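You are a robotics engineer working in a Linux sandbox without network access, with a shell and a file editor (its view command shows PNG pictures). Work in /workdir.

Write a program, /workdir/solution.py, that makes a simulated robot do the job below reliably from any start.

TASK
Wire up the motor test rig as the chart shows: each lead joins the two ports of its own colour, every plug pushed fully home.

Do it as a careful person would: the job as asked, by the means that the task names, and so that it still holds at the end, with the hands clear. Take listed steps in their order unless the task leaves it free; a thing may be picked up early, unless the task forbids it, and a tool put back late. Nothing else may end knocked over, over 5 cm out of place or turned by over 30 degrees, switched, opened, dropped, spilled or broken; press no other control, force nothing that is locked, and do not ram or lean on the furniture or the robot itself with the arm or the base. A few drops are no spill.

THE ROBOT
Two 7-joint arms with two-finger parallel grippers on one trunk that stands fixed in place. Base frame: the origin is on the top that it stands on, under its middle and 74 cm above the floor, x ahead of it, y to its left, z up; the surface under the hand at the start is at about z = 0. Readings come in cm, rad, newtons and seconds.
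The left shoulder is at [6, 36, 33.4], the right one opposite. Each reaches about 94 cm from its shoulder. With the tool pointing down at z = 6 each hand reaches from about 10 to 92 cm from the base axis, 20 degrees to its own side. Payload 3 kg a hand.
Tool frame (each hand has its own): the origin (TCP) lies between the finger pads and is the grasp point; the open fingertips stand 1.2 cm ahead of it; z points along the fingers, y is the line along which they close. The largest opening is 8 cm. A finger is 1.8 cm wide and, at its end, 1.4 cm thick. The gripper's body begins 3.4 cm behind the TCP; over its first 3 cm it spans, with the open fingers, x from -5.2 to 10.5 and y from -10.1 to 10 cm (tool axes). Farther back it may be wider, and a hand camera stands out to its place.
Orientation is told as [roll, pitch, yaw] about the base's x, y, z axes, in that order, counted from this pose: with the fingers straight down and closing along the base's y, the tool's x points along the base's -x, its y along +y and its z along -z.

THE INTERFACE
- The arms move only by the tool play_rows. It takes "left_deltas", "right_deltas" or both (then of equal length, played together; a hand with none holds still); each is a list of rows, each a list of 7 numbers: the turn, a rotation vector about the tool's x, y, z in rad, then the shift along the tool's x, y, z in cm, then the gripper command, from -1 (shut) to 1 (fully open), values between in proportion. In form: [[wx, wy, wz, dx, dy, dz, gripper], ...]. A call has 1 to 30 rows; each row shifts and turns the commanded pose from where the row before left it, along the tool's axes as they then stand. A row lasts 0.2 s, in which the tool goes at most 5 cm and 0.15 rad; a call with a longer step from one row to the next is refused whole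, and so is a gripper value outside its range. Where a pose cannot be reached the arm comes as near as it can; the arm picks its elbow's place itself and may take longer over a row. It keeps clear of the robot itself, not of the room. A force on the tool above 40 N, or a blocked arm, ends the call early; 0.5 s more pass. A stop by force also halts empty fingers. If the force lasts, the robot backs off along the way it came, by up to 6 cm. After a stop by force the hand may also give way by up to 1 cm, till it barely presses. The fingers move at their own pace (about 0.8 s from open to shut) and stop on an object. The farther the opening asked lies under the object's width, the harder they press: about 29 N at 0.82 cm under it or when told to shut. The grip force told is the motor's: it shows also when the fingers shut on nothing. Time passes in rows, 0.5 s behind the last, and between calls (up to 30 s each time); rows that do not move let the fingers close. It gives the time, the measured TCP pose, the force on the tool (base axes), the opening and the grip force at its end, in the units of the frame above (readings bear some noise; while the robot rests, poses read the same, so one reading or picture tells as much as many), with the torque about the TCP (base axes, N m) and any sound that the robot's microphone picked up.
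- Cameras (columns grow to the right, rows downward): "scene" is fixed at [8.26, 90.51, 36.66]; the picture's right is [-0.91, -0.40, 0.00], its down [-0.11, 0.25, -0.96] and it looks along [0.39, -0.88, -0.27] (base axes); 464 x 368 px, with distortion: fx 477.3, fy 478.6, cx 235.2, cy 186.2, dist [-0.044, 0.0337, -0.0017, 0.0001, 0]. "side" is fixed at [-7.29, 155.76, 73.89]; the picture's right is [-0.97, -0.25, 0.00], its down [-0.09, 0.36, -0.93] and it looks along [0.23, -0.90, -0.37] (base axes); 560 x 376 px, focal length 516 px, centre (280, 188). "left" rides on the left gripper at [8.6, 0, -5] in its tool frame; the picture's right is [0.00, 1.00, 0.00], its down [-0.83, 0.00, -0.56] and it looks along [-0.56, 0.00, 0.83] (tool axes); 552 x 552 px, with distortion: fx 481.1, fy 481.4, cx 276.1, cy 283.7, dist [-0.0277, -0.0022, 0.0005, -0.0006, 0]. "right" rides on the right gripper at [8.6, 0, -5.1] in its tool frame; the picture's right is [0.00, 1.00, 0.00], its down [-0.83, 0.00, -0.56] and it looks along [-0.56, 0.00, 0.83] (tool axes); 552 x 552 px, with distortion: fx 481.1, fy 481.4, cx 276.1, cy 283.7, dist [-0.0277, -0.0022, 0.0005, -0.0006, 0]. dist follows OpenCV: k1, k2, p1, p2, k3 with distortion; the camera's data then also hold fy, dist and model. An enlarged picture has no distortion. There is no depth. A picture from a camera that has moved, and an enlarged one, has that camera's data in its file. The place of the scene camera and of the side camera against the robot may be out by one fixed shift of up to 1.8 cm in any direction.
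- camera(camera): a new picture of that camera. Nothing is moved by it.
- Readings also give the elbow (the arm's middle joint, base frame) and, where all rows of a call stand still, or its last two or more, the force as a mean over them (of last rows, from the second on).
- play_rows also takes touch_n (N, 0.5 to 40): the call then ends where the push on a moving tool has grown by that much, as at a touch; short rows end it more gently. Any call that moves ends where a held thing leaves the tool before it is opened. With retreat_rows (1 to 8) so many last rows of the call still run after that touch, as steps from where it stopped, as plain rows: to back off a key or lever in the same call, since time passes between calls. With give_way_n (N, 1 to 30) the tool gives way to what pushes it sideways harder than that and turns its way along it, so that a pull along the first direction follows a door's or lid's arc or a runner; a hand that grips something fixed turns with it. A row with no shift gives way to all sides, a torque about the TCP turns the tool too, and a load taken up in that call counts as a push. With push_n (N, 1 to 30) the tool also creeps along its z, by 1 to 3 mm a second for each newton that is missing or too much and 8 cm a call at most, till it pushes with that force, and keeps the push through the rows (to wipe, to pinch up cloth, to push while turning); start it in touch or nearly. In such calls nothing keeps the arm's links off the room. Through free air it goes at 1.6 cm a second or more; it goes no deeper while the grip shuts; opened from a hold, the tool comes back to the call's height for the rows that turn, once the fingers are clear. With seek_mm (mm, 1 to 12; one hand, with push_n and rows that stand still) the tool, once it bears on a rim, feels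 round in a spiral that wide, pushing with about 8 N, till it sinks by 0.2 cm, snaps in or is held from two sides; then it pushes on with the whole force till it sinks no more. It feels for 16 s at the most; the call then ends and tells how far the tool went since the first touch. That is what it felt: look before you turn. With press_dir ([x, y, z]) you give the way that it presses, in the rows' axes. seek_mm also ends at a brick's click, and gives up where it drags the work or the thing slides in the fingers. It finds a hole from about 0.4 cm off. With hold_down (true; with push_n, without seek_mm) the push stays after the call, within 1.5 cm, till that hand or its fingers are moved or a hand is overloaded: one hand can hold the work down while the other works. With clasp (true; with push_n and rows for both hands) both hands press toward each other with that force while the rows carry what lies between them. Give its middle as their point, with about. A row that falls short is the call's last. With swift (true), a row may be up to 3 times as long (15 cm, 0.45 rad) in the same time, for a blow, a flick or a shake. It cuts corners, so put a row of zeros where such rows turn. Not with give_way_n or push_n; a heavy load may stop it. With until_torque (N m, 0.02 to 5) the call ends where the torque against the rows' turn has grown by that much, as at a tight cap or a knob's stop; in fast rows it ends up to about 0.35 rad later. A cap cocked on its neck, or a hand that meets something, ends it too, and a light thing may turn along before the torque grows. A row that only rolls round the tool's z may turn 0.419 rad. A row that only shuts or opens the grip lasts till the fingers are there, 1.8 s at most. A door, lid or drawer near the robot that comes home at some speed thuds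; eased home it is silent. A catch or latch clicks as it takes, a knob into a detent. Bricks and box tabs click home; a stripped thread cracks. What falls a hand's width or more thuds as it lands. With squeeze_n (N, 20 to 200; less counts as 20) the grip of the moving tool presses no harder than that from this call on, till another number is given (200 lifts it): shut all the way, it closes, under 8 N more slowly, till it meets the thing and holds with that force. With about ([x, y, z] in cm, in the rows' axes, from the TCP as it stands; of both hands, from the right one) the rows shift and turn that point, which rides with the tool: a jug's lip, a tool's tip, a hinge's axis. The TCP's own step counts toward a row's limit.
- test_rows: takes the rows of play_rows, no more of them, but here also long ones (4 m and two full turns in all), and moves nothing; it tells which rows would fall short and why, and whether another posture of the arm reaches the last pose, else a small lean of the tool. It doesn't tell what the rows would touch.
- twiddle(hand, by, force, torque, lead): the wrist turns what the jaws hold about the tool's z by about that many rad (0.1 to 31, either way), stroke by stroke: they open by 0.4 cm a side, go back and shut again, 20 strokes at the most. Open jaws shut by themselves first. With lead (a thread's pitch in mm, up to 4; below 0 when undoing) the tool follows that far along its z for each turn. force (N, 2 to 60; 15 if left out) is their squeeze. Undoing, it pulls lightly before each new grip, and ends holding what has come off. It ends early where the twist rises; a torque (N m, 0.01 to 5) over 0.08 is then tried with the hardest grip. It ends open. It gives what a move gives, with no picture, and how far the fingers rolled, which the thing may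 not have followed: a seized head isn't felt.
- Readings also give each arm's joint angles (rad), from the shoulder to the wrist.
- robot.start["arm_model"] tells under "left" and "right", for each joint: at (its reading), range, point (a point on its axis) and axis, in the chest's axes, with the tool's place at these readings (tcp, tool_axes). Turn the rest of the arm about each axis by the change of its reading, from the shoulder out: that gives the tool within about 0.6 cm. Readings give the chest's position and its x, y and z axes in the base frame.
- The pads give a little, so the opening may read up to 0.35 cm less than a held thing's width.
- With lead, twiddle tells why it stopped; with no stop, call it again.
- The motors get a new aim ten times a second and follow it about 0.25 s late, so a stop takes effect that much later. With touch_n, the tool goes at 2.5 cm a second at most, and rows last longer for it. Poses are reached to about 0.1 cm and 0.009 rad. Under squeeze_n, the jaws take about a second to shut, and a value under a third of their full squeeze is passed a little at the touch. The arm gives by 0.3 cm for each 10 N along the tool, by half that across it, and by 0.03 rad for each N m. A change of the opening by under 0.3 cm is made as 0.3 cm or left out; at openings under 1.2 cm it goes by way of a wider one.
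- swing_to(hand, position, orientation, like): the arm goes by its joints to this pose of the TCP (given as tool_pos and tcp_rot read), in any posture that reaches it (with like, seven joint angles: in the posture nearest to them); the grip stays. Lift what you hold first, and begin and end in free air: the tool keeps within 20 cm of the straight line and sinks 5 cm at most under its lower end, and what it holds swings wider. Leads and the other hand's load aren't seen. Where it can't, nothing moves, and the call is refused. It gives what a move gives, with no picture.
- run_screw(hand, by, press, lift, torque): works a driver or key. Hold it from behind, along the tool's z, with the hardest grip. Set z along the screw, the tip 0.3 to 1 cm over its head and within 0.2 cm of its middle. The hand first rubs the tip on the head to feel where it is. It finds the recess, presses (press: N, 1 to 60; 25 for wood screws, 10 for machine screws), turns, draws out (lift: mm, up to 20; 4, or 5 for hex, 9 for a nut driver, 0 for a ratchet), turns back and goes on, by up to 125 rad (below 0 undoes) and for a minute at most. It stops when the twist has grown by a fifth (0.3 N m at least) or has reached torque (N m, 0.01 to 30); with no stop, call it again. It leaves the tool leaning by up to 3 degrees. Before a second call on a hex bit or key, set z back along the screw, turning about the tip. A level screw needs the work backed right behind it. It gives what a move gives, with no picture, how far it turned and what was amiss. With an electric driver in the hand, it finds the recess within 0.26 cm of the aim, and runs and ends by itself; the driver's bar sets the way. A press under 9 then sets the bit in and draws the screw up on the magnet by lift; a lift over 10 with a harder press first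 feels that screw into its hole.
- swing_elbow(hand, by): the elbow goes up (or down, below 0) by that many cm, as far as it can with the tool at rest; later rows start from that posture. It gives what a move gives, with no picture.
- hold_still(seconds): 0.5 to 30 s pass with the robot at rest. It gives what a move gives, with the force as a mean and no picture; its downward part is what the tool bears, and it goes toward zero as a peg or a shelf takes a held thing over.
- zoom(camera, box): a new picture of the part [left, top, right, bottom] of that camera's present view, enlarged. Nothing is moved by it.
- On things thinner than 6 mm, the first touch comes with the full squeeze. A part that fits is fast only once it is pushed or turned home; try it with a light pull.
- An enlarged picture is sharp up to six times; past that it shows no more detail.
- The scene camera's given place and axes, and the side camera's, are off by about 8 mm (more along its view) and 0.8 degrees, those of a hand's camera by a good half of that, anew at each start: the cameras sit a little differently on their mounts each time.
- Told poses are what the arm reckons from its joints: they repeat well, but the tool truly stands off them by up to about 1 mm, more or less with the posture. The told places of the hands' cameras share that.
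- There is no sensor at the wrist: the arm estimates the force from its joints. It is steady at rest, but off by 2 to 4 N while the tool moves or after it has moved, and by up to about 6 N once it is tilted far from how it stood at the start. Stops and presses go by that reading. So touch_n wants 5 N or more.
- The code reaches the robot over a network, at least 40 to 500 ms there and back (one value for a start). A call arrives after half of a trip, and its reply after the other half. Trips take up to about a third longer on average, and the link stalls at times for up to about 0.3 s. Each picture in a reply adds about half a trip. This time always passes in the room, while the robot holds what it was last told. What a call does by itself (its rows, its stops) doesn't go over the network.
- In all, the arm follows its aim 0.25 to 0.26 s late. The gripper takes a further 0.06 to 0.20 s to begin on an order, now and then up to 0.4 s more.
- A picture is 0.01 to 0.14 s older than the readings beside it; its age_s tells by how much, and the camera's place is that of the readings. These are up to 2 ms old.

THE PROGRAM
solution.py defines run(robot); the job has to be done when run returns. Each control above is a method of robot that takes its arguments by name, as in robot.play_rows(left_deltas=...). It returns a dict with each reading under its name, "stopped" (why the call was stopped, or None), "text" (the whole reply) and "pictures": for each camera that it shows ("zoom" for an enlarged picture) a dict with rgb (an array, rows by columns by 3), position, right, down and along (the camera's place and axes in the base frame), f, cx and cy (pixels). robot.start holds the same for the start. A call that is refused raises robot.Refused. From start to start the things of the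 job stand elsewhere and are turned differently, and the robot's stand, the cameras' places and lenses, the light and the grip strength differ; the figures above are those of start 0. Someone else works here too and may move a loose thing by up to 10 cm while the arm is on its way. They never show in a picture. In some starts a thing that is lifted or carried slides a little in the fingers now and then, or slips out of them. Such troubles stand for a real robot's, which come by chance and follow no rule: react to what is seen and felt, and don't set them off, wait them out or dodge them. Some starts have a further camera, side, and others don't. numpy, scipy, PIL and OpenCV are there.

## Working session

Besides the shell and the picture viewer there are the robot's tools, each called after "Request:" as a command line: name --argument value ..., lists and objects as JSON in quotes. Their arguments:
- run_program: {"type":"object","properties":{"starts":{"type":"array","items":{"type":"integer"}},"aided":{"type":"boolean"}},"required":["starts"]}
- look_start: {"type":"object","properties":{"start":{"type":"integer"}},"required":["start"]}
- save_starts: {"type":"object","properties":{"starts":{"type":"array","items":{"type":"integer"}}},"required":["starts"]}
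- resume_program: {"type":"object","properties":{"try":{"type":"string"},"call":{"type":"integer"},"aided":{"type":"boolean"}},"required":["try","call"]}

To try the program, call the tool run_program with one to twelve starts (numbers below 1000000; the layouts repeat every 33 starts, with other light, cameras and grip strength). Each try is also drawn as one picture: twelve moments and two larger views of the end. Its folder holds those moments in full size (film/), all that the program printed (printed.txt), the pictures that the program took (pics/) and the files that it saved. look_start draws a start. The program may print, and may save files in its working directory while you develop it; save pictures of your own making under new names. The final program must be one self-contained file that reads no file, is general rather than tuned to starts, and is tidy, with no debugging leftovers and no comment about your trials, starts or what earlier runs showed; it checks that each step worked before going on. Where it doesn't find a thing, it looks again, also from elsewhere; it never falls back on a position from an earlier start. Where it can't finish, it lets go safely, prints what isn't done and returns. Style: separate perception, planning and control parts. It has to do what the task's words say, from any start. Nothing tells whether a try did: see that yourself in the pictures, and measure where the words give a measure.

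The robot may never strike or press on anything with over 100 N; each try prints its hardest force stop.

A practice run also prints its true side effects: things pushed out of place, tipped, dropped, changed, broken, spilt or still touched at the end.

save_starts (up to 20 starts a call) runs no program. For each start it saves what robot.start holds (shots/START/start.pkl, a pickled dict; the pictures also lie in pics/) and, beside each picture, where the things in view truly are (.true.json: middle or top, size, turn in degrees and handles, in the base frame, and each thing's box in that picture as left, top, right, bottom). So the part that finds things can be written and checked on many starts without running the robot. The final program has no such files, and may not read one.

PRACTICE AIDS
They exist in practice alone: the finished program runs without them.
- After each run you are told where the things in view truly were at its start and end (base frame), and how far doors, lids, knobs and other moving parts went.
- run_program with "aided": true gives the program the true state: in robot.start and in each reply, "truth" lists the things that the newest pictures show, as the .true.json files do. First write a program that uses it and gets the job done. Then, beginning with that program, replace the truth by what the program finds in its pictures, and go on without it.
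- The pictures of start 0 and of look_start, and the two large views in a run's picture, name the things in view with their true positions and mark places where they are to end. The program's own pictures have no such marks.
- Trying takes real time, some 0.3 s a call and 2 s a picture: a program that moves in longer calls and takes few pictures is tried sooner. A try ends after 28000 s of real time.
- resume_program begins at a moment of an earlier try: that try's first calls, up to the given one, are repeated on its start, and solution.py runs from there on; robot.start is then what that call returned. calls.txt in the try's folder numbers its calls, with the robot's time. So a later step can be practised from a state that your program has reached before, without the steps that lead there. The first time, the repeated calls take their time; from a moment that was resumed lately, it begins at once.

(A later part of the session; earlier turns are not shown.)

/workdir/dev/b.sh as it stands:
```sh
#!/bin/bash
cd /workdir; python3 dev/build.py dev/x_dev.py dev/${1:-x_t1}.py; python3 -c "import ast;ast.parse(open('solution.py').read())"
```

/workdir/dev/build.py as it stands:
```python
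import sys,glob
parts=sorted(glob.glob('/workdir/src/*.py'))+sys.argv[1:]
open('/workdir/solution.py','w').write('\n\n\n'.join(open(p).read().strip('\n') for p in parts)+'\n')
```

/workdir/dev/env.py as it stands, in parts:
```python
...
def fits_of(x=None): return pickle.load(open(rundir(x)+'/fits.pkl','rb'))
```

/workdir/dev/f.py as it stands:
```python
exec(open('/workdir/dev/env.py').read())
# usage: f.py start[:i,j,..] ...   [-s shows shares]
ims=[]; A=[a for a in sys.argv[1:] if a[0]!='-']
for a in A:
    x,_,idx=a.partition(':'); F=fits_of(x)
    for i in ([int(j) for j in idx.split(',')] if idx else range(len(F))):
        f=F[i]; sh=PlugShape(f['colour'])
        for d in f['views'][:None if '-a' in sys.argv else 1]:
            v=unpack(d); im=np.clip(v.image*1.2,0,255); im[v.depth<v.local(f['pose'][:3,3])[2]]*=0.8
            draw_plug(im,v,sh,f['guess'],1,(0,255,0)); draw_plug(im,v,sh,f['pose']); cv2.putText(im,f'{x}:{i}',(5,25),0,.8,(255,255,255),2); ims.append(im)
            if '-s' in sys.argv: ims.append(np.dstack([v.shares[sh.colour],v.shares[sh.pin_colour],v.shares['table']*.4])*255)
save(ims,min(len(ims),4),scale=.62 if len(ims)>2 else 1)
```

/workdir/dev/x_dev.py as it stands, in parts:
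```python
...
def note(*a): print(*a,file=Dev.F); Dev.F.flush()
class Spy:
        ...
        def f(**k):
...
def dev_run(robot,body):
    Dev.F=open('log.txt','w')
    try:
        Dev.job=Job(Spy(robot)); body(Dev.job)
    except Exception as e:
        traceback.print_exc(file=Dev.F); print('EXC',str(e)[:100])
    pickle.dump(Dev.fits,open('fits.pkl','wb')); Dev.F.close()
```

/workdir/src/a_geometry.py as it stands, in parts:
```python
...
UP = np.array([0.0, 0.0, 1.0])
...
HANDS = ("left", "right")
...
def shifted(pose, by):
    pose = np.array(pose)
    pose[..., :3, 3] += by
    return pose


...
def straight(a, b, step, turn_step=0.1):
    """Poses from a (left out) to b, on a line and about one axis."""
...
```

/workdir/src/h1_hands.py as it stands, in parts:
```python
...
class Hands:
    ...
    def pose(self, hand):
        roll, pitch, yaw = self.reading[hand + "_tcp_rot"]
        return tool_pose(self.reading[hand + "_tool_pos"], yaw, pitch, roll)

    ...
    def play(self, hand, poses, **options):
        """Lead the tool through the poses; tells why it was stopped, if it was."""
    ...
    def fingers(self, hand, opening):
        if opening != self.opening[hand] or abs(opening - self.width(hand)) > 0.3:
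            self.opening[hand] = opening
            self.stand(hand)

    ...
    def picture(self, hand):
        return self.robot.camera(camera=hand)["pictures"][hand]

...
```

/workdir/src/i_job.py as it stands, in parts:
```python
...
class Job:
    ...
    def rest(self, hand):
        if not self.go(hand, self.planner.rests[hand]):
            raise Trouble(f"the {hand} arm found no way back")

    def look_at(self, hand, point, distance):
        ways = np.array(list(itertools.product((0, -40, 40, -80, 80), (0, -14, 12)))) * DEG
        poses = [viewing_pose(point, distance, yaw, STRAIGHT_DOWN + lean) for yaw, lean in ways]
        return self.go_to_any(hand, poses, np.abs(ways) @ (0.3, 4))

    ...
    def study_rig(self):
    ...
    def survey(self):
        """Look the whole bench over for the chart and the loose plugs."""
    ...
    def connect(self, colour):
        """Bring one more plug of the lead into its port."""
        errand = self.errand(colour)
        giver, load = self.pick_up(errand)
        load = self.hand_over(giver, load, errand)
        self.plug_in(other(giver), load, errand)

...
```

```bash
cd /workdir && cat > dev/x_t1.py <<'E'
def run(robot):
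    def body(job):
        job.study_rig(); job.survey(); res=[]
        for c in ('orange','yellow','blue','white','red','black'):
            try:
                job.connect(c); job.connect(c)
            except Trouble as e:
                note('TROUBLE',c,e); res.append(f'{c}{sum(p in job.room.seated for p in job.ports[c])}: {e}')
                for h in HANDS:
                    job.hands.fingers(h,3)
                for h in HANDS:
                    if job.hands.pose(h)[2,3]<20: job.hands.play(h,straight(job.hands.pose(h),shifted(job.hands.pose(h),8*UP),2))
                    job.rest(h)
            job.look_at('left',np.array([33,3,0]),36); job.hands.fingers('left',8); cv2.imwrite(f'after_{len(job.room.seated):02d}_{c}.jpg',job.hands.picture('left')['rgb'][:,:,::-1]); job.rest('left')
        print(len(job.room.seated),res)
    dev_run(robot,body)
E
dev/b.sh; cat > dev/aft.py <<'E'
import sys,glob,cv2,numpy as np,os
rows=[]
for k in sys.argv[1:]:
    d=max(glob.glob(f'/workdir/runs/*_start{k}'),key=os.path.getmtime); f=sorted(glob.glob(d+'/after_*.jpg'),key=os.path.getmtime)
    for p in f:
        im=cv2.resize(cv2.imread(p)[:460],(384,320),interpolation=cv2.INTER_AREA); cv2.putText(im,k+os.path.basename(p)[5:-4],(5,20),0,.6,(255,255,255),2); rows.append(im)
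while len(rows)%4: rows.append(rows[0]*0)
cv2.imwrite('/workdir/dev/a.png',np.vstack([np.hstack(rows[i:i+4]) for i in range(0,len(rows),4)]))
E
```

```text
(no output)
```

Request:
run_program --starts '[0,1,2]' --aided true

```text
start 0: the program ran to its end; ended at 584 s after 354 calls; force stops 0; side effects: none; picture: runs/031_start0/film.png
truly, at the start (base frame, cm): red lead middle [49.9, 33.1, 0.3]; red plug middle [45.2, 26.7, 0.6], turned 162.0 degrees; red plug middle [49.3, 25.2, 0.6], turned 162.0 degrees; black lead middle [37.0, 29.1, 0.3]; black plug middle [32.7, 22.3, 0.6], turned 165.0 degrees; black plug middle [37.0, 21.1, 0.6], turned 166.0 degrees; blue lead middle [42.1, -22.8, 0.3]; yellow lead middle [35.1, -25.2, 0.3]; yellow plug middle [30.8, -18.5, 0.6], turned -162.0 degrees; yellow plug middle [35.0, -17.2, 0.6], turned -162.0 degrees; orange lead middle [27.0, -19.9, 0.3]; orange plug middle [20.6, -15.2, 0.6], turned -140.0 degrees; orange plug middle [24.0, -12.4, 0.6], turned -140.0 degrees; white lead middle [23.7, 34.5, 0.3]; white plug middle [21.5, 27.1, 0.6], turned -129.0 degrees; white plug middle [25.9, 27.1, 0.6], turned -163.0 degrees
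truly, at the end (base frame, cm): red lead middle [23.5, 1.1, 2.2]; red plug middle [18.1, 3.1, 0.7], turned 27.0 degrees; red plug middle [16.8, 0.4, 0.6], turned 95.0 degrees; black lead middle [42.2, -8.1, 4.7]; black plug middle [42.4, -13.1, 0.6], turned 124.0 degrees; black plug middle [43.2, 0.4, 1.3], turned -153.0 degrees; blue lead middle [42.8, -9.7, 5.8]; blue plug middle [40.5, -5.6, 3.7], turned 46.0 degrees; blue plug middle [36.6, -13.3, 0.8], turned 118.0 degrees; yellow lead middle [32.5, -1.3, 5.4]; yellow plug middle [37.7, -5.6, 3.7], turned -46.0 degrees; yellow plug middle [24.3, -5.8, 0.8], turned 166.0 degrees; orange lead middle [37.2, -2.6, 6.9]; orange plug middle [34.9, -5.6, 3.7], turned 48.0 degrees; orange plug middle [34.9, 0.4, 4.3], turned -4.0 degrees; white lead middle [23.7, 34.5, 0.3]
3 ['orange1: the plug did not snap in', 'yellow1: no plug to grasp', 'blue1: the hands cannot meet', 'white0: the pin is not between the fingers', 'red0: the plug did not snap in', 'black0: the plug did not snap in']

start 1: the program ran to its end; ended at 559 s after 341 calls; force stops 0; side effects: none; picture: runs/031_start1/film.png
truly, at the start (base frame, cm): red lead middle [42.9, 31.4, 0.3]; red plug middle [40.0, 24.0, 0.6], turned 177.0 degrees; red plug middle [44.4, 23.6, 0.6], turned 177.0 degrees; black lead middle [33.9, 35.1, 0.3]; black plug middle [31.3, 27.6, 0.6], turned 178.0 degrees; black plug middle [35.7, 27.4, 0.6], turned 179.0 degrees; blue lead middle [46.0, -26.4, 0.3]; blue plug middle [40.6, -20.5, 0.6], turned -151.0 degrees; blue plug middle [44.6, -18.6, 0.6], turned -152.0 degrees; yellow lead middle [34.2, -24.7, 0.3]; yellow plug middle [31.9, -17.0, 0.6], turned -178.0 degrees; yellow plug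 middle [36.3, -17.0, 0.6], turned -178.0 degrees; orange lead middle [13.0, -16.0, 0.3]; orange plug middle [14.7, -8.3, 0.6], turned 153.0 degrees; orange plug middle [18.6, -10.4, 0.6], turned 153.0 degrees; white lead middle [10.3, 18.0, 0.3]
truly, at the end (base frame, cm): red lead middle [40.9, 30.9, 0.3]; red plug middle [39.9, 23.3, 0.6], turned -170.0 degrees; red plug middle [44.2, 23.4, 0.6], turned -163.0 degrees; black lead middle [36.2, 12.9, 6.2]; black plug middle [43.5, 9.2, 0.8], turned 176.0 degrees; black plug middle [29.2, 15.5, 4.1], turned -112.0 degrees; blue lead middle [45.9, -7.2, 6.4]; blue plug middle [40.5, -5.6, 3.7], turned 136.0 degrees; blue plug middle [44.8, -13.7, 0.8], turned 155.0 degrees; yellow lead middle [35.4, -28.6, 1.1]; yellow plug middle [32.5, -22.5, 0.6], turned 47.0 degrees; yellow plug middle [35.9, -21.2, 0.7], turned -5.0 degrees; orange lead middle [33.5, -5.3, 8.7]; orange plug middle [34.9, 0.3, 3.7], turned 150.0 degrees; orange plug middle [34.9, -5.6, 3.7], turned 45.0 degrees; white lead middle [12.9, 22.8, 0.3]
5 ['yellow0: no way to the port', 'blue1: no plug to grasp', 'white0: the hands cannot meet', 'red0: the right hand did not get there (stopped in row 6 (right hand): the held thing left the tool; the commanded pose is now the measured one)']

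start 2: the program ran to its end; ended at 578 s after 329 calls; force stops 0; side effects: none; picture: runs/031_start2/film.png
truly, at the start (base frame, cm): red lead middle [49.3, 29.7, 0.3]; red plug middle [44.3, 23.5, 0.6], turned 159.0 degrees; red plug middle [48.4, 21.8, 0.6], turned 159.0 degrees; black lead middle [32.0, 28.4, 0.3]; black plug middle [32.6, 20.4, 0.6], turned -158.0 degrees; black plug middle [36.7, 21.9, 0.6], turned -158.0 degrees; blue lead middle [40.9, -22.2, 0.3]; blue plug middle [43.7, -14.7, 0.6], turned 177.0 degrees; yellow lead middle [31.9, -27.1, 0.3]; yellow plug middle [32.7, -19.2, 0.6], turned 160.0 degrees; yellow plug middle [36.8, -20.8, 0.6], turned 160.0 degrees; orange lead middle [8.2, -18.5, 0.3]; orange plug middle [11.0, -11.1, 0.6], turned 145.0 degrees; orange plug middle [14.5, -13.7, 0.6], turned 145.0 degrees; white lead middle [24.3, 33.9, 0.3]; white plug middle [20.3, 27.3, 0.6], turned -144.0 degrees
truly, at the end (base frame, cm): red lead middle [49.3, 29.7, 0.3]; red plug middle [44.3, 23.5, 0.6], turned 159.0 degrees; red plug middle [48.4, 21.8, 0.6], turned 159.0 degrees; black lead middle [26.2, 10.5, 6.7]; black plug middle [19.3, 11.4, 0.8], turned -115.0 degrees; black plug middle [29.2, 15.5, 4.8], turned -146.0 degrees; blue lead middle [40.3, -22.0, 0.3]; blue plug middle [39.0, -14.1, 0.6], turned -101.0 degrees; blue plug middle [43.7, -14.7, 0.6], turned 175.0 degrees; yellow lead middle [35.4, -3.5, 6.0]; yellow plug middle [37.7, 0.2, 4.3], turned -136.0 degrees; yellow plug middle [37.7, -5.6, 3.7], turned -33.0 degrees; orange lead middle [38.7, -9.3, 3.1]; orange plug middle [33.2, -16.3, 0.7], turned -68.0 degrees; orange plug middle [34.9, -5.6, 3.7], turned 35.0 degrees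; white lead middle [22.6, 4.4, 4.5]
3 ['orange1: the hands cannot meet', 'yellow1: the plug did not snap in', 'blue0: no plug to grasp', 'white1: the hands cannot meet', 'red0: no plug to grasp', 'black0: the plug did not snap in']
```

```bash
cd /workdir; python3 dev/aft.py 0 1; grep -h -e "push_n" -e TROUBLE -e '> connect' runs/031_start[012]/log.txt | sed -e "s/{'push_n.*hand): //" -e 's/the commanded pose.*one//' | cut -c1-260
```

```text
> connect orange cpu 9
   #78 t120 play r [34.88 -5.41  4.85] [ 0 -1 90] w 1.06 F [ 2. -1.  2.] it sank and bears again, or is held from two sides;  the right tool went since the first touch: [0.04, 0.06, -1.14] heard: snap
> connect orange cpu 12
   #116 t182 play r [34.9   0.3   5.66] [ 0 -3 90] w 1.06 F [ 1. -2.  3.] it sank and bears again, or is held from two sides;  the right tool went since the first touch: [0.04, -0.03, -0.65]
TROUBLE orange the plug did not snap in
> connect yellow cpu 16
   #163 t262 play r [37.78 -5.49  5.23] [  0   0 180] w 1.03 F [2. 0. 2.] it sank and bears again, or is held from two sides;  the right tool went since the first touch: [0.15, -0.03, -1.41] heard: snap
> connect yellow cpu 19
TROUBLE yellow no plug to grasp
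> connect blue cpu 20
   #212 t346 play r [40.44 -5.51  5.25] [ 0 -1 45] w 1.03 F [ 1. -1.  3.] it sank and bears again, or is held from two sides;  the right tool went since the first touch: [0.07, -0.02, -1.32] heard: snap
> connect blue cpu 23
TROUBLE blue the hands cannot meet
> connect white cpu 25
TROUBLE white the pin is not between the fingers
> connect red cpu 28
   #298 t486 play r [29.45 13.62  6.44] [-1  3 45] w 1.03 F [ 2. -1.  2.] it sank and bears again, or is held from two sides;  the right tool went since the first touch: [0.29, 0.09, -0.47]
TROUBLE red the plug did not snap in
> connect black cpu 33
   #342 t564 play r [28.01 15.4   4.5 ] [ 0 23 30] w 1.03 F [ 2. -0.  1.] it sank and bears again, or is held from two sides;  the right tool went since the first touch: [-0.23, 0.11, -0.72]
TROUBLE black the plug did not snap in
> connect orange cpu 8
   #77 t120 play r [34.88 -5.47  4.95] [ 0  0 90] w 1.04 F [0. 0. 2.] it sank and bears again, or is held from two sides;  the right tool went since the first touch: [-0.03, 0.11, -1.01] heard: snap
> connect orange cpu 11
   #112 t179 play l [34.9   0.44  5.15] [  0  -4 -90] w 1.09 F [-1.  1.  3.] it sank and bears again, or is held from two sides;  the left tool went since the first touch: [-0.11, 0.03, -1.31] heard: snap
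> connect yellow cpu 15
TROUBLE yellow no way to the port
> connect blue cpu 18
   #196 t322 play l [40.43 -5.56  5.07] [  0  -4 -89] w 1.04 F [0. 2. 2.] it sank and bears again, or is held from two sides;  the left tool went since the first touch: [-0.28, -0.09, -1.45] heard: snap
> connect blue cpu 21
TROUBLE blue no plug to grasp
> connect white cpu 22
TROUBLE white the hands cannot meet
> connect red cpu 25
TROUBLE red the right hand did not get there (stopped in row 6 (right hand): the held thing left the tool; )
> connect black cpu 28
   #296 t484 play r [29.17 15.45  5.32] [   0    1 -150] w 1.07 F [-1. -0.  2.] it sank and bears again, or is held from two sides;  the right tool went since the first touch: [-0.03, -0.06, -1.04] heard: snap
> connect black cpu 31
   #330 t538 play l [39.72  6.78  5.19] [ 0 -3 60] w 1.09 F [0. 1. 1.] it sank and bears again, or is held from two sides;  the left tool went since the first touch: [-0.04, 0.03, -0.88] heard: snap
> connect orange cpu 8
   #80 t136 play r [35.01 -5.66  4.84] [ 0 -2 90] w 1.07 F [0. 0. 2.] it sank and bears again, or is held from two sides;  the right tool went since the first touch: [0.0, 0.11, -1.0] heard: snap
> connect orange cpu 12
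TROUBLE orange the hands cannot meet
> connect yellow cpu 14
   #144 t251 play r [37.85 -5.58  5.37] [ 0  2 15] w 1.04 F [0. 0. 2.] it sank and bears again, or is held from two sides;  the right tool went since the first touch: [0.12, 0.1, -1.17] heard: snap
> connect yellow cpu 17
   #182 t311 play l [37.7  -0.03  6.03] [  0   1 -90] w 1.02 F [-2.  1.  4.] it sank and bears again, or is held from two sides;  the left tool went since the first touch: [-0.13, 0.09, -0.78]
TROUBLE yellow the plug did not snap in
> connect blue cpu 20
TROUBLE blue no plug to grasp
> connect white cpu 21
   #243 t429 play l [27.42  3.2   4.55] [  0  -3 118] w 1.05 F [-1.  0.  2.] it sank and bears again, or is held from two sides;  the left tool went since the first touch: [-0.04, 0.03, -0.76] heard: snap
> connect white cpu 25
TROUBLE white the hands cannot meet
> connect red cpu 27
TROUBLE red no plug to grasp
> connect black cpu 28
   #318 t558 play r [29.31 15.54  5.82] [  1  -2 180] w 1.05 F [ 0. -0.  2.] it sank and bears again, or is held from two sides;  the right tool went since the first touch: [-0.17, -0.03, -0.49]
TROUBLE black the plug did not snap in
```

View /workdir/dev/a.png

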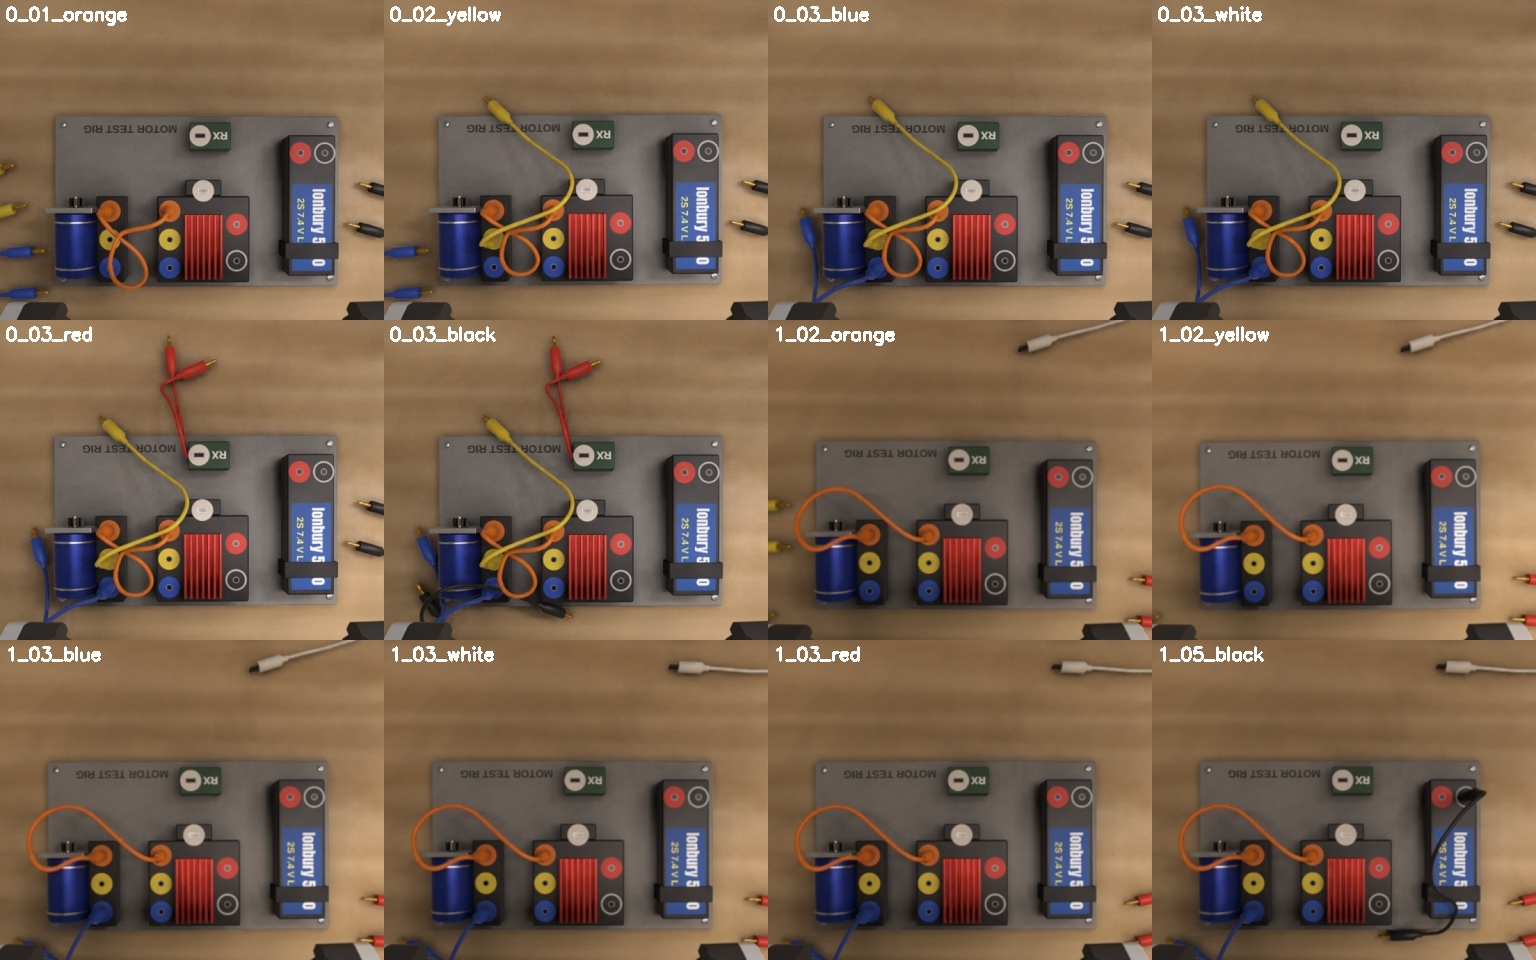

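```bash
cd /workdir && for d in runs/0[012]*_start*; do n=${d#runs/}; n=${n%%_*}; [ $((10#$n)) -le 22 ] && [ $((10#$n)) -ge 2 ] && { echo "== $d $(wc -l < $d/calls.txt) calls; $(grep -c . $d/printed.txt) lines; snaps $(grep -c -i snap $d/printed.txt)"; sed -n '/^def run/,$p' $d/solution.py | grep -v '^ *$' | head -7 | tail -6 | cut -c1-170; }; done 2>/dev/null | head -120
```

```text
== runs/002_start1  calls;  lines; snaps 
== runs/004_start0 24 calls; 90 lines; snaps 0
    L=Arm(robot,'left'); Rr=Arm(robot,'right')
    Rr.go([45,-30,32],rpy2R([0,0,0]))
    print(Rr.last['text'], list(Rr.last['pictures']))
    L.last=Rr.last
    R=rpy2R([0,0.594,0])
    cam=np.array([8.6,0,-5])
== runs/005_start0 20 calls; 31 lines; snaps 0
    L=Arm(robot,'left'); Rr=Arm(robot,'right')
    a=np.array([np.cos(np.radians(252)),np.sin(np.radians(252)),0]); c=np.array([45.2,26.7,0])
    R=frame([0,0,-1],a)
    p=c+2.15*a
    r=L.go([40,30,27],R,g=-0.4); print(brief(r,'left'))
    r=L.go(p+[0,0,6],R); print(brief(r,'left'))
== runs/006_start0 76 calls; 17 lines; snaps 0
    L=Arm(robot,'left'); Rr=Arm(robot,'right')
    sc=robot.start['pictures']['scene']
    P=sc['position']+45*sc['along']+6*sc['down']
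    h=unit([sc['along'][0],sc['along'][1],0]); rt=sc['right']
    r=L.go([40,45,32],rpy2R([0,0,0]),g=-0.5)
    r=L.go(P,frame([0,0,-1],rt)); print(brief(r,'left'))
== runs/007_start0 92 calls; 26 lines; snaps 0
    L=Arm(robot,'left'); Rr=Arm(robot,'right')
    log=[]
    def shot(A,kind='camera',box=None):
        r=robot.hold_still(seconds=0.6)
        r2=robot.camera(camera=A.n)
        log.append((A.n,{k:v for k,v in r.items() if k!='pictures'},r2['pictures'][A.n]))
== runs/008_start0 52 calls; 9 lines; snaps 0
    L=Arm(robot,'left'); A=Arm(robot,'right')
    print(brief(A.last,'right'),A.last['right_joint angles'])
    T=np.array([35,4,3.]); s=-1
    p,R=campose([30,4-8*s,30],T,[1,0.5*s,0])
    print(p,R2rpy(R))
    rows=A.rows(*A.pose(),p,R,1.0)
== runs/009_start0 23 calls; 16 lines; snaps 0
    s=Rig(robot)
    s.fingers('right',3); s.fingers('left',3)
    s.go({'left':P(35,25,32,-90)})
    # blue plug, pointing +y
    c=np.array([39.4,-15.3,0.55]); a=np.array([-np.sin(6*D),np.cos(6*D),0]); yaw=-84
    g=c-0.2*a
== runs/010_start0 12 calls; 20 lines; snaps 0
    s=Rig(robot)
    s.fingers('right',3)
    s.go({'left':P(35,30,32,-60)})
    c=np.array([35.0,-17.2,0.55]); yaw=-72; a=np.array([-np.cos(yaw*D),-np.sin(yaw*D),0]); th=48
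    g=c-0.6*a
    s.go({'right':P(38,-20,25,yaw,20)})
== runs/011_start0 33 calls; 19 lines; snaps 0
    s=Rig(robot); print(s.g)
    s.g['right']=-1
    x,y=36.6,-5.63
    s.go({'right':P(x,y,6.3,0,-42)},step=1.5)
    s.take(robot.hold_still(seconds=1))
    s.truth('right','yellow')
== runs/012_start0 20 calls; 32 lines; snaps 0
    s=Rig(robot); print(s.g)
    s.g['right']=-1
    x,y=36.6,-5.63
    s.go({'right':P(x,y,6.3,0,-42)},step=1.5)
    s.go({'right':P(x,y,5.7,0,-42)},step=.3)
    d=axes(s.pose('right')).T@-UP
== runs/013_start0 22 calls; 10 lines; snaps 0
    s=Rig(robot); print(s.g)
    s.g['right']=-1
    x,y=36.6,-5.63
    s.go({'right':P(x,y,6.3,0,-42)},step=1.5)
    for z in (5.8,5.6,5.4,5.3):
        r=s.go({'right':P(x,y,z,0,-42)},step=.3); r=s.take(robot.hold_still(seconds=.5)); print(r['right_mean force'],r['right_moment'])
== runs/014_start0 152 calls; 81 lines; snaps 0
    s=Rig(robot); print(s.g)
    s.g['right']=-1
    s.go({'left':P(35,50,40,0)})
    yaw=-35
    def at(dx,dy,z): return P(29.02+dx-1.02*np.cos(yaw*D),13.18+dy-1.02*np.sin(yaw*D),z+.33,yaw,-42)
    s.go({'right':at(0,0,22)},step=2)
== runs/015_start0 22 calls; 24 lines; snaps 0
    s=Rig2(robot)
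    s.fingers('right',1.5); s.fingers('left',1.5)
    s.swing('right',P(36,-8,25,90,-35))
    s.swing('left',P(36,12,25,-90,-35))
    s.test({'left':P(36,-8,25,-90,-35)},step=1)
    s.go({'left':P(36,-2,25,-90,-35)},step=1)
== runs/016_start0 8 calls; 25 lines; snaps 0
    s=Rig2(robot); h='left'
    s.fingers(h,3); s.swing('right',P(40,-35,35,0,0))
    s.tiltpick(h,(32.7,22.3,0),75,48,.6)
    s.swing(h,P(29,17,20,-90,-42))
    s.mv(h,P(29,16.6,9,-90,-42))
    s.take(robot.hold_still(seconds=1))
== runs/017_start0 8 calls; 18 lines; snaps 0
    s=Rig2(robot); h='left'; s.g[h]=-1; yaw=97
    s.swing(h,P(29,15,22,yaw,-42))
    s.mv(h,P(29,14.6,9,yaw,-42))
    s.take(robot.hold_still(seconds=1))
    T=s.plugs(h,'black plug'); off=1.02*np.array([np.cos(yaw*D),np.sin(yaw*D)]); print(s.pose(h))
    def at(dx,dy,z): return P(29.02+dx-off[0],15.59+dy-off[1],z+.33,yaw,-42)
== runs/018_start0 76 calls; 39 lines; snaps 1
    s=Rig2(robot); h='right'; s.g[h]=-1; yaw=97
    s.mv('left',P(40,50,40,-30)); s.mv(h,P(36,-14,26,-40,0)); s.mv(h,P(34,0,26,97,0)); s.mv(h,P(29,15,22,yaw,-42))
    s.mv(h,P(29,14.6,9,yaw,-42))
    s.take(robot.hold_still(seconds=1))
    T=s.plugs(h,'yellow plug'); off=1.02*np.array([np.cos(yaw*D),np.sin(yaw*D)]); print(s.pose(h))
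    def at(dx,dy,z): return P(29.02+dx-off[0],15.59+dy-off[1],z+.33,yaw,-42)
== runs/019_start0 4 calls; 13 lines; snaps 0
    s=Rig2(robot); h='right'
    s.mv('left',P(45,62,45,0)); s.fingers(h,3)
    s.mv(h,P(34,5,26,90,0)); s.mv(h,P(26,24,18,90,40))
    yaw=90; th=52; g=np.array([25.9,27.1+.6])
    s.mv(h,P(g[0],g[1],2.5,yaw,th)); s.mv(h,P(g[0],g[1],1.9,yaw,th)); s.go({h:P(g[0],g[1],.9,yaw,th)},step=.07,touch_n=7)
    p=s.pose(h); p[2]+=.12; s.mv(h,p)
== runs/020_start0 4 calls; 13 lines; snaps 0
    s=Rig2(robot); h='left'
    s.mv('right',P(45,-40,40,0)); s.fingers(h,3)
    s.mv(h,P(40,30,22,60,30)); s.mv(h,P(26,27.5,10,90,52))
    yaw=90; th=52; g=np.array([25.9,27.1+.6])
    s.mv(h,P(g[0],g[1],2.5,yaw,th)); s.mv(h,P(g[0],g[1],1.9,yaw,th)); s.go({h:P(g[0],g[1],.9,yaw,th)},step=.07,touch_n=7)
    p=s.pose(h); p[2]+=.12; s.mv(h,p)
```

```bash
cd /workdir && for n in 010 011 012 013 017 019 020 021 022; do d=$(ls -d runs/${n}_* | head -1); echo "== $d"; grep -v '^ *$' $d/printed.txt | tail -7 | cut -c1-190; done; sed -n '/^def run/,$p' runs/021_start0/solution.py | head -30 | cut -c1-160
```

```text
== runs/010_start0
  File "<frozen runpy>", line 88, in _run_code
  File "solution.py", line 77, in run
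    r=robot.camera(camera='right'); print([t for t in r['truth']['things'] if 'yellow' in t['name']])
                                                      ~~~~~~~~~~^^^^^^^^^^
TypeError: list indices must be integers or slices, not str
== runs/011_start0
 right t=38.6 [36.58 -5.57  5.54] [ -0.92 -42.69   0.23] F=[1.1, 3.0, 4.6] w=1.01 q=[-1.01 -0.86  2.24  2.75  0.34 -0.33  1.15] SHORT [-0.02  0.06  1.54 -0.02 -0.01  0.  ] stops so far: 5, t
 right t=40.5 [36.53 -5.53  5.52] [ -0.97 -42.86   0.4 ] F=[1.4, 1.9, 5.5] w=1.01 q=[-1.   -0.87  2.24  2.75  0.34 -0.33  1.16] SHORT [-0.07  0.1   1.72 -0.02 -0.01  0.01] stops so far: 6, t
[{'name': 'yellow lead', 'centre': [42.3, -8.6, 9.7], 'corners': [[37.6, -5.6, 7.2], [41.4, -11.7, 3.8], [45.6, -10.0, 11.6], [37.7, -5.6, 8.9]], 'top_z': 13.2}, {'name': 'yellow plug', 'cen
 right t=42.7 [36.61 -5.44  5.4 ] [ -0.92 -42.51   0.23] F=[2.3, 0.4, 6.5] w=1.01 q=[-1.01 -0.87  2.25  2.75  0.33 -0.33  1.16] SHORT [ 0.01  0.19  1.2  -0.02 -0.01  0.  ] stops so far: 7, t
grip right 2.71 0.1 stops so far: 7, the hardest at 45 N
 right t=45.9 [30.61 -6.32 11.93] [ -0.97 -41.83  -0.11] F=[2.0, -0.7, 0.2] w=3.01 q=[-0.48 -0.74  1.91  2.92  0.46 -0.09  1.1 ] SHORT [ 0.01 -0.69 -0.07 -0.02  0.   -0.  ] stops so far: 7, 
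[{'name': 'yellow lead', 'centre': [46.4, -4.7, 2.3], 'corners': [[41.3, -1.7, 2.1], [41.9, -10.6, 1.3], [49.8, -6.2, 2.9], [49.6, -2.4, 2.6]], 'top_z': 3.0}, {'name': 'yellow plug', 'centre
== runs/012_start0
chest axes: [[1.0, 0.0, 0.0], [0.0, 1.0, 0.0], [0.0, 0.0, 1.0]]
stops so far: 1
stopped in row 3 (right hand): the arm was blocked (hand on something outside); the commanded pose is now the measured one
[{'name': 'yellow lead', 'centre': [42.2, -8.1, 7.4], 'corners': [[37.6, -5.1, 7.2], [39.3, -11.8, 2.1], [45.9, -9.3, 7.7], [44.5, -7.2, 10.3]], 'top_z': 10.4}, {'name': 'yellow plug', 'cent
grip right 2.76 0.0 stops so far: 1
 right t=35.6 [30.63 -6.24 11.87] [ -0.69 -42.    -0.23] F=[2.4, 1.2, -1.4] w=3.01 q=[-0.48 -0.75  1.87  2.93  0.28 -0.1   1.23] SHORT [ 0.03 -0.61 -0.13 -0.01  0.   -0.  ] stops so far: 1
[{'name': 'yellow lead', 'centre': [42.2, -8.4, 7.6], 'corners': [[37.7, -5.3, 7.2], [39.1, -11.8, 2.3], [46.0, -9.4, 8.4], [44.6, -7.5, 10.5]], 'top_z': 10.6}, {'name': 'yellow plug', 'cent
== runs/013_start0
[0.54, -0.35, 1.89] [0.0, -0.06, 0.05]
 right t=25.4 [36.62 -5.61  5.63] [  0.   -42.11   0.  ] F=[0.4, 0.3, 2.2] w=1.01 q=[-0.97 -0.91  2.12  2.77 -0.04 -0.34  1.47]  
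[0.53, 0.24, 2.25] [0.01, 0.02, 0.01]
 right t=27.2 [36.61 -5.62  5.59] [ -0.11 -42.23   0.11] F=[3.4, 1.1, 9.1] w=1.01 q=[-0.96 -0.92  2.12  2.77 -0.04 -0.34  1.48]  
[3.3, 1.03, 9.03] [-0.11, -0.04, 0.05]
 right t=29.4 [36.59 -5.64  5.56] [ -0.52 -42.28   0.4 ] F=[3.7, 0.6, 19.5] w=1.01 q=[-0.98 -0.9   2.15  2.77  0.07 -0.34  1.38]  
[3.66, 0.64, 19.45] [-0.32, -0.08, 0.11]
== runs/017_start0
             ~~~~~~~~~~~~^^^^^^^^^^^^^^^^^^^^^^^^^^^^^^^^^^^^^^^^^^^^^^^^^^^^^^^^^^^^^^
    return self._answer()
           ~~~~~~~~~~~~^^
Refused: it found no way there; nothing moved
== runs/019_start0
  File "solution.py", line 123, in run
    s.mv(h,P(34,5,26,90,0)); s.mv(h,P(26,24,18,90,40))
                             ~~~~^^^^^^^^^^^^^^^^^^^^^
  File "solution.py", line 110, in mv
    if np.linalg.norm((s.pose(h)-b)[:3])>1.5: raise RuntimeError(('short',s.pose(h),b,r[h+'_joint angles']))
                                              ^^^^^^^^^^^^^^^^^^^^^^^^^^^^^^^^^^^^^^^^^^^^^^^^^^^^^^^^^^^^^^
RuntimeError: ('short', array([27.03, 21.64, 19.04,  0.  ,  0.61,  1.57]), array([26.  , 24.  , 18.  ,  0.  ,  0.7 ,  1.57]), [0.787, 0.888, 0.75, 1.279, -0.607, 1.808, -0.009])
== runs/020_start0
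  File "solution.py", line 123, in run
    s.mv(h,P(40,30,22,60,30)); s.mv(h,P(26,27.5,10,90,52))
                               ~~~~^^^^^^^^^^^^^^^^^^^^^^^
  File "solution.py", line 110, in mv
    if np.linalg.norm((s.pose(h)-b)[:3])>1.5: raise RuntimeError(('short',s.pose(h),b,r[h+'_joint angles']))
                                              ^^^^^^^^^^^^^^^^^^^^^^^^^^^^^^^^^^^^^^^^^^^^^^^^^^^^^^^^^^^^^^
RuntimeError: ('short', array([28.16, 27.94, 11.87,  0.  ,  0.85,  1.5 ]), array([26.  , 27.5 , 10.  ,  0.  ,  0.91,  1.57]), [-1.379, -0.96, 1.461, 3.035, 1.573, 1.81, 0.208])
== 
== ls: cannot access 'runs/021_*': No such file or directory
grep: /printed.txt: No such file or directory
ls: cannot access 'runs/022_*': No such file or directory
grep: /printed.txt: No such file or directory
sed: can't read runs/021_start0/solution.py: No such file or directory
```

```bash
cd /workdir && grep -e '  fit' -e '^> [cmh]' runs/031_start0/log.txt | cut -c1-150 | sed -n '1,200p' | grep -A1 -e '> meas' -e '> hand_over' | grep -v -e '--' | grep fit | cut -c1-140; python3 - <<'E'
exec(open('dev/env.py').read())
F=fits_of(0); idx=[i for i,f in enumerate(F) if 'measure_hold' in f['caller'] or 'hand_over' in f['caller']]
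open('/tmp/idx','w').write(','.join(map(str,idx)))
E
python3 dev/f.py 0:$(cat /tmp/idx)
```

```text
   fit 3 orange [ 31.9  -19.72  27.12] slope -19 moved [-0.02  0.    0.12] [ 0.   -0.01] fits [0.73] | err [-0.1   0.08  0.02] 70
   fit 4 orange [ 31.88 -19.75  27.07] slope -20 moved [-0.    0.08 -0.01] [ 0.02 -0.01] fits [0.88] | err [-0.12  0.05 -0.03] 71
   fit 8 orange [32.11 -8.39 12.99] slope -32 moved [ 0.04 -0.01  0.04] [0.01 0.01] fits [0.77] | err [ 0.11 -0.09 -0.01] 56
   fit 9 orange [32.09 -8.43 13.04] slope -35 moved [-0.04  0.04 -0.08] [0.05 0.  ] fits [0.59] | err [ 0.09 -0.13 -0.06] 56
   fit 13 yellow [ 30.49 -16.83  24.57] slope -34 moved [0.09 0.   0.02] [-0.01  0.02] fits [0.72] | err [-0.01  0.07  0.07] 57
   fit 14 yellow [ 30.52 -16.81  24.51] slope -35 moved [-0.03  0.07  0.08] [-0.01 -0.  ] fits [0.83] | err [0.02 0.09 0.11] 57
   fit 18 blue [ 35.66 -17.35  24.2 ] slope -35 moved [-0.06  0.   -0.01] [ 0.02 -0.03] fits [0.53] | err [ 0.06 -0.05 -0.  ] 54
   fit 19 blue [ 35.53 -17.37  24.23] slope -36 moved [-0.03  0.05  0.02] [ 0.01 -0.02] fits [0.72] | err [-0.07 -0.07  0.03] 54
   fit 27 red [41.45 25.85 27.22] slope -49 moved [ 0.01 -0.   -0.06] [-0.04 -0.01] fits [0.53] | err [-0.05 -0.05  0.02] 42
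   fit 28 red [41.43 25.84 27.2 ] slope -47 moved [0.03 0.08 0.1 ] [-0.05 -0.  ] fits [0.83] | err [-0.17 -0.06  0.  ] 42
   fit 32 black [25.93 25.95 25.23] slope -32 moved [ 0.29 -0.01 -0.07] [ 0.35 -0.03] fits [0.18] | err [0.13 0.05 0.23] 41
   fit 33 black [26.04 26.01 26.72] slope -11 moved [-1.24 -0.07 -0.73] [-0.36 -0.  ] fits [0.27] | err [0.24 0.21 1.82] 41
```

View /workdir/dev/a.png

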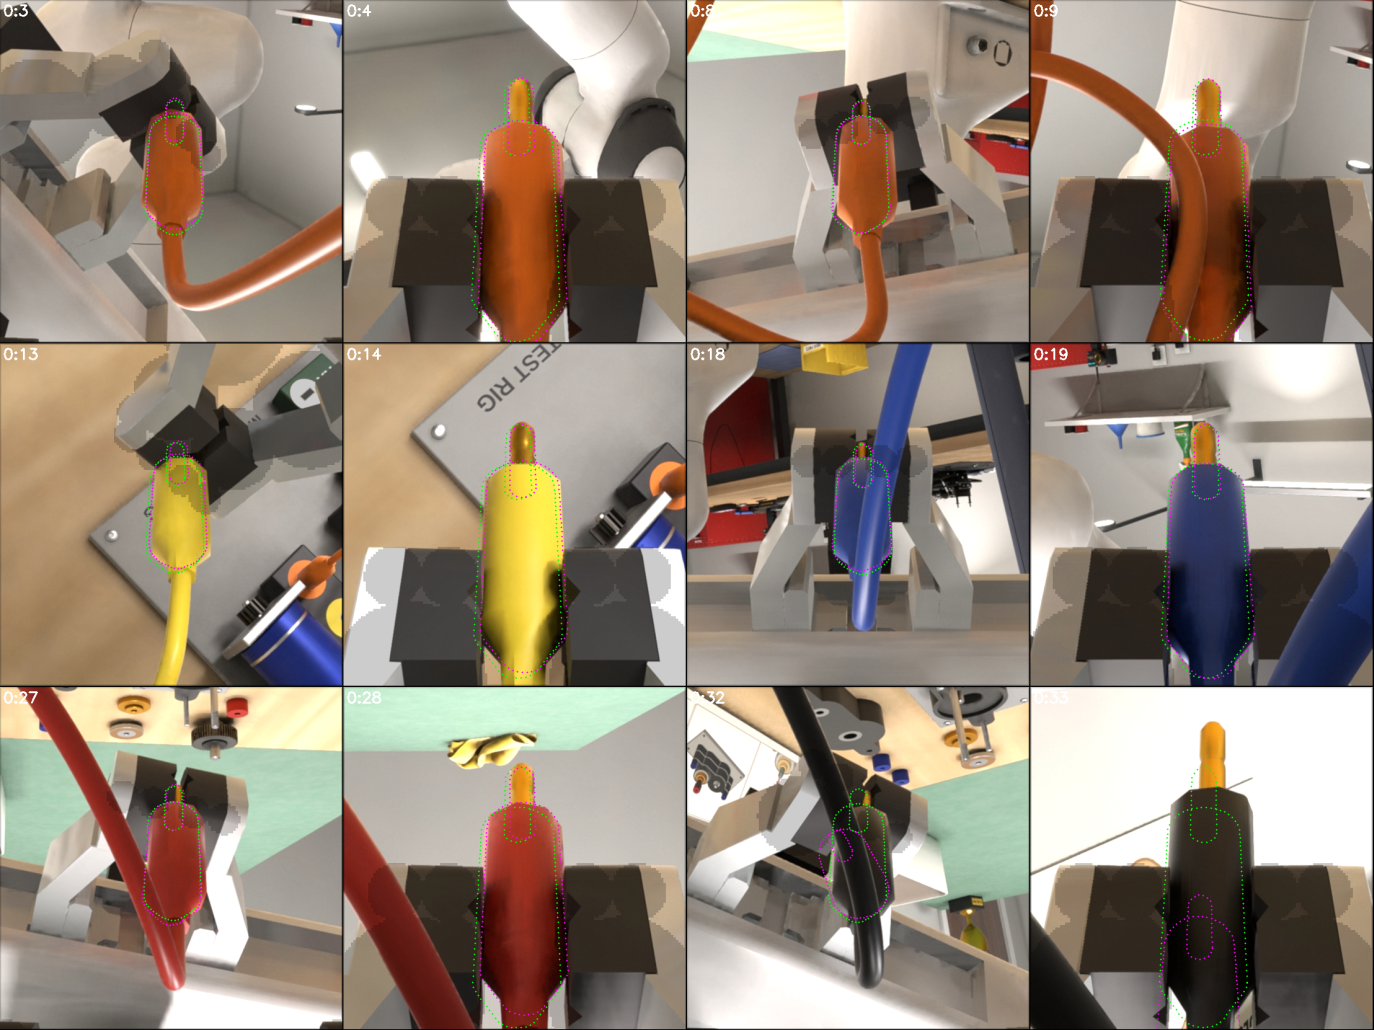

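```bash
cd /workdir && for k in 0 1 2; do echo "== $k"; grep -B5 -e 'TROUBLE.*\(meet\|pin is\|left the\|no way\)' runs/031_start$k/log.txt | grep -v -e zoom | cut -c1-165 ; done | head -70; python3 - <<'E'
exec(open('dev/env.py').read())
F=fits_of(0)
for t in F[3]['views'][0]['truth']:
    if 'orange' in t['name']: print(t)
E
```

```text
== 0
   #229 t371 play l [ 34.76 -16.01   1.42] [   0    8 -151] w 1.96 F [1. 0. 2.]   
   #230 t372 play l [ 34.76 -16.     1.41] [   0    8 -151] w 0.25 F [1. 1. 2.]   
   #231 t373 play l [ 34.77 -16.05   4.46] [   0    8 -151] w 0.25 F [ 0. -1. -2.]   
   #232 t374 play l [ 36.08 -13.42   9.42] [   0    8 -151] w 0.25 F [ 1. -1. -0.]   
> hand_over left out0 blue>3 cpu 25
TROUBLE blue the hands cannot meet
--
   fit 23 white [25.65 27.23  1.16] slope 20 moved [ 0.55  0.11 -0.14] [0.34 0.02] fits [0.57 0.88] | err None None
   #253 t411 play r [25.6  24.88  3.22] [ 0  0 89] w 2.0 F [ 2. -0. -0.]   
   #254 t412 play r [25.63 24.82  2.31] [ 0  0 89] w 2.0 F [ 2.  1. -0.]   
   #255 t413 play r [25.63 24.82  2.31] [ 0  0 89] w 0.0 F [ 2.  1. -0.]   
TROUBLE white the pin is not between the fingers
== 1
> measure_hold right yellow . cpu 18
   fit 14 yellow [ 29.6  -17.03  26.74] slope -35 moved [-0.   -0.06 -0.21] [0.04 0.01] fits [0.79] | err [-0.   -0.13  0.04] 57
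> plug_in right out-1.0 yellow>1 cpu 18
> lay_down right out-1.0 yellow>1 . cpu 18
TROUBLE yellow no way to the port
--
   #225 t368 play r [15.33  9.35  1.39] [  0   0 -71] w 2.01 F [1. 0. 0.]   
   #226 t370 play r [15.34  9.36  1.39] [  0   0 -71] w 0.19 F [2. 0. 0.]   
   #227 t371 play r [15.47  9.31  4.34] [  0   0 -71] w 0.19 F [ 0.  1. -1.]   
   #228 t373 play r [15.06 16.43 17.35] [  0   0 -72] w 0.19 F [ 2.  1. -1.]   
> hand_over right out0 white>9 cpu 25
TROUBLE white the hands cannot meet
--
   #250 t409 play r [39.88 21.84  2.43] [ 0  0 85] w 1.99 F [ 2. -0.  2.]   
   #251 t410 play r [39.82 21.87  1.29] [ 0  0 85] w 1.99 F [2. 1. 1.]   
   #252 t411 play r [39.84 21.85  1.38] [ 0  0 85] w 0.26 F [2. 1. 2.]   
   #253 t413 play r [39.85 21.85  4.26] [ 0  0 85] w 0.26 F [ 1. -0. -0.]   
   #254 t414 play r [39.94 22.98 15.88] [ 0  0 85] w 0.0 F [1. 0. 0.]  stopped in row 6 (right hand): the held thing left the tool; the commanded pose is now the mea
TROUBLE red the right hand did not get there (stopped in row 6 (right hand): the held thing left the tool; the commanded pose is now the measured one)
== 2
   #97 t165 play l [ 22.04 -11.86   1.41] [  0   0 168] w 1.96 F [-1. -0.  1.]   
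   #98 t166 play l [ 22.03 -11.9    1.39] [  0   0 168] w 0.26 F [-2. -0.  0.]   
   #99 t167 play l [ 22.07 -11.86   4.29] [  0   0 168] w 0.26 F [-0. -2. -1.]   
   #100 t169 play l [ 24.83 -10.6    9.39] [  0   0 168] w 0.26 F [-2. -0.  0.]   
> hand_over left out0 orange>5 cpu 13
TROUBLE orange the hands cannot meet
--
   #260 t456 play r [20.82 14.61  1.3 ] [ 0  0 93] w 2.06 F [-0. -1.  1.]   
   #261 t457 play r [20.79 14.61  1.31] [ 0  0 93] w 0.7 F [-0. -1.  1.]   
   #262 t458 play r [20.85 14.59  4.34] [ 0  0 92] w 0.7 F [-0.  1. -1.]   
   #263 t460 play r [22.3  11.96  9.35] [ 0  0 92] w 0.7 F [-0.  1. -1.]   
> hand_over right out0 white>8 cpu 26
TROUBLE white the hands cannot meet
{'name': 'orange lead', 'centre': [34.8, -27.2, 21.3], 'corners': [[33.0, -21.7, 27.8], [35.2, -29.8, 22.3], [35.3, -29.8, 21.4], [33.0, -21.7, 27.8]], 'top_z': 28.2}
{'name': 'orange plug', 'centre': [32.0, -19.8, 27.1], 'size': [1.1, 1.1, 4.7], 'yaw': 40.0, 'tilt': 70, 'foot_top_z': [25.6, 28.6]}
{'name': 'orange plug', 'centre': [35.2, -26.0, 9.2], 'size': [1.1, 1.1, 4.7], 'yaw': 9.0, 'tilt': 11, 'foot_top_z': [6.8, 11.6]}
```

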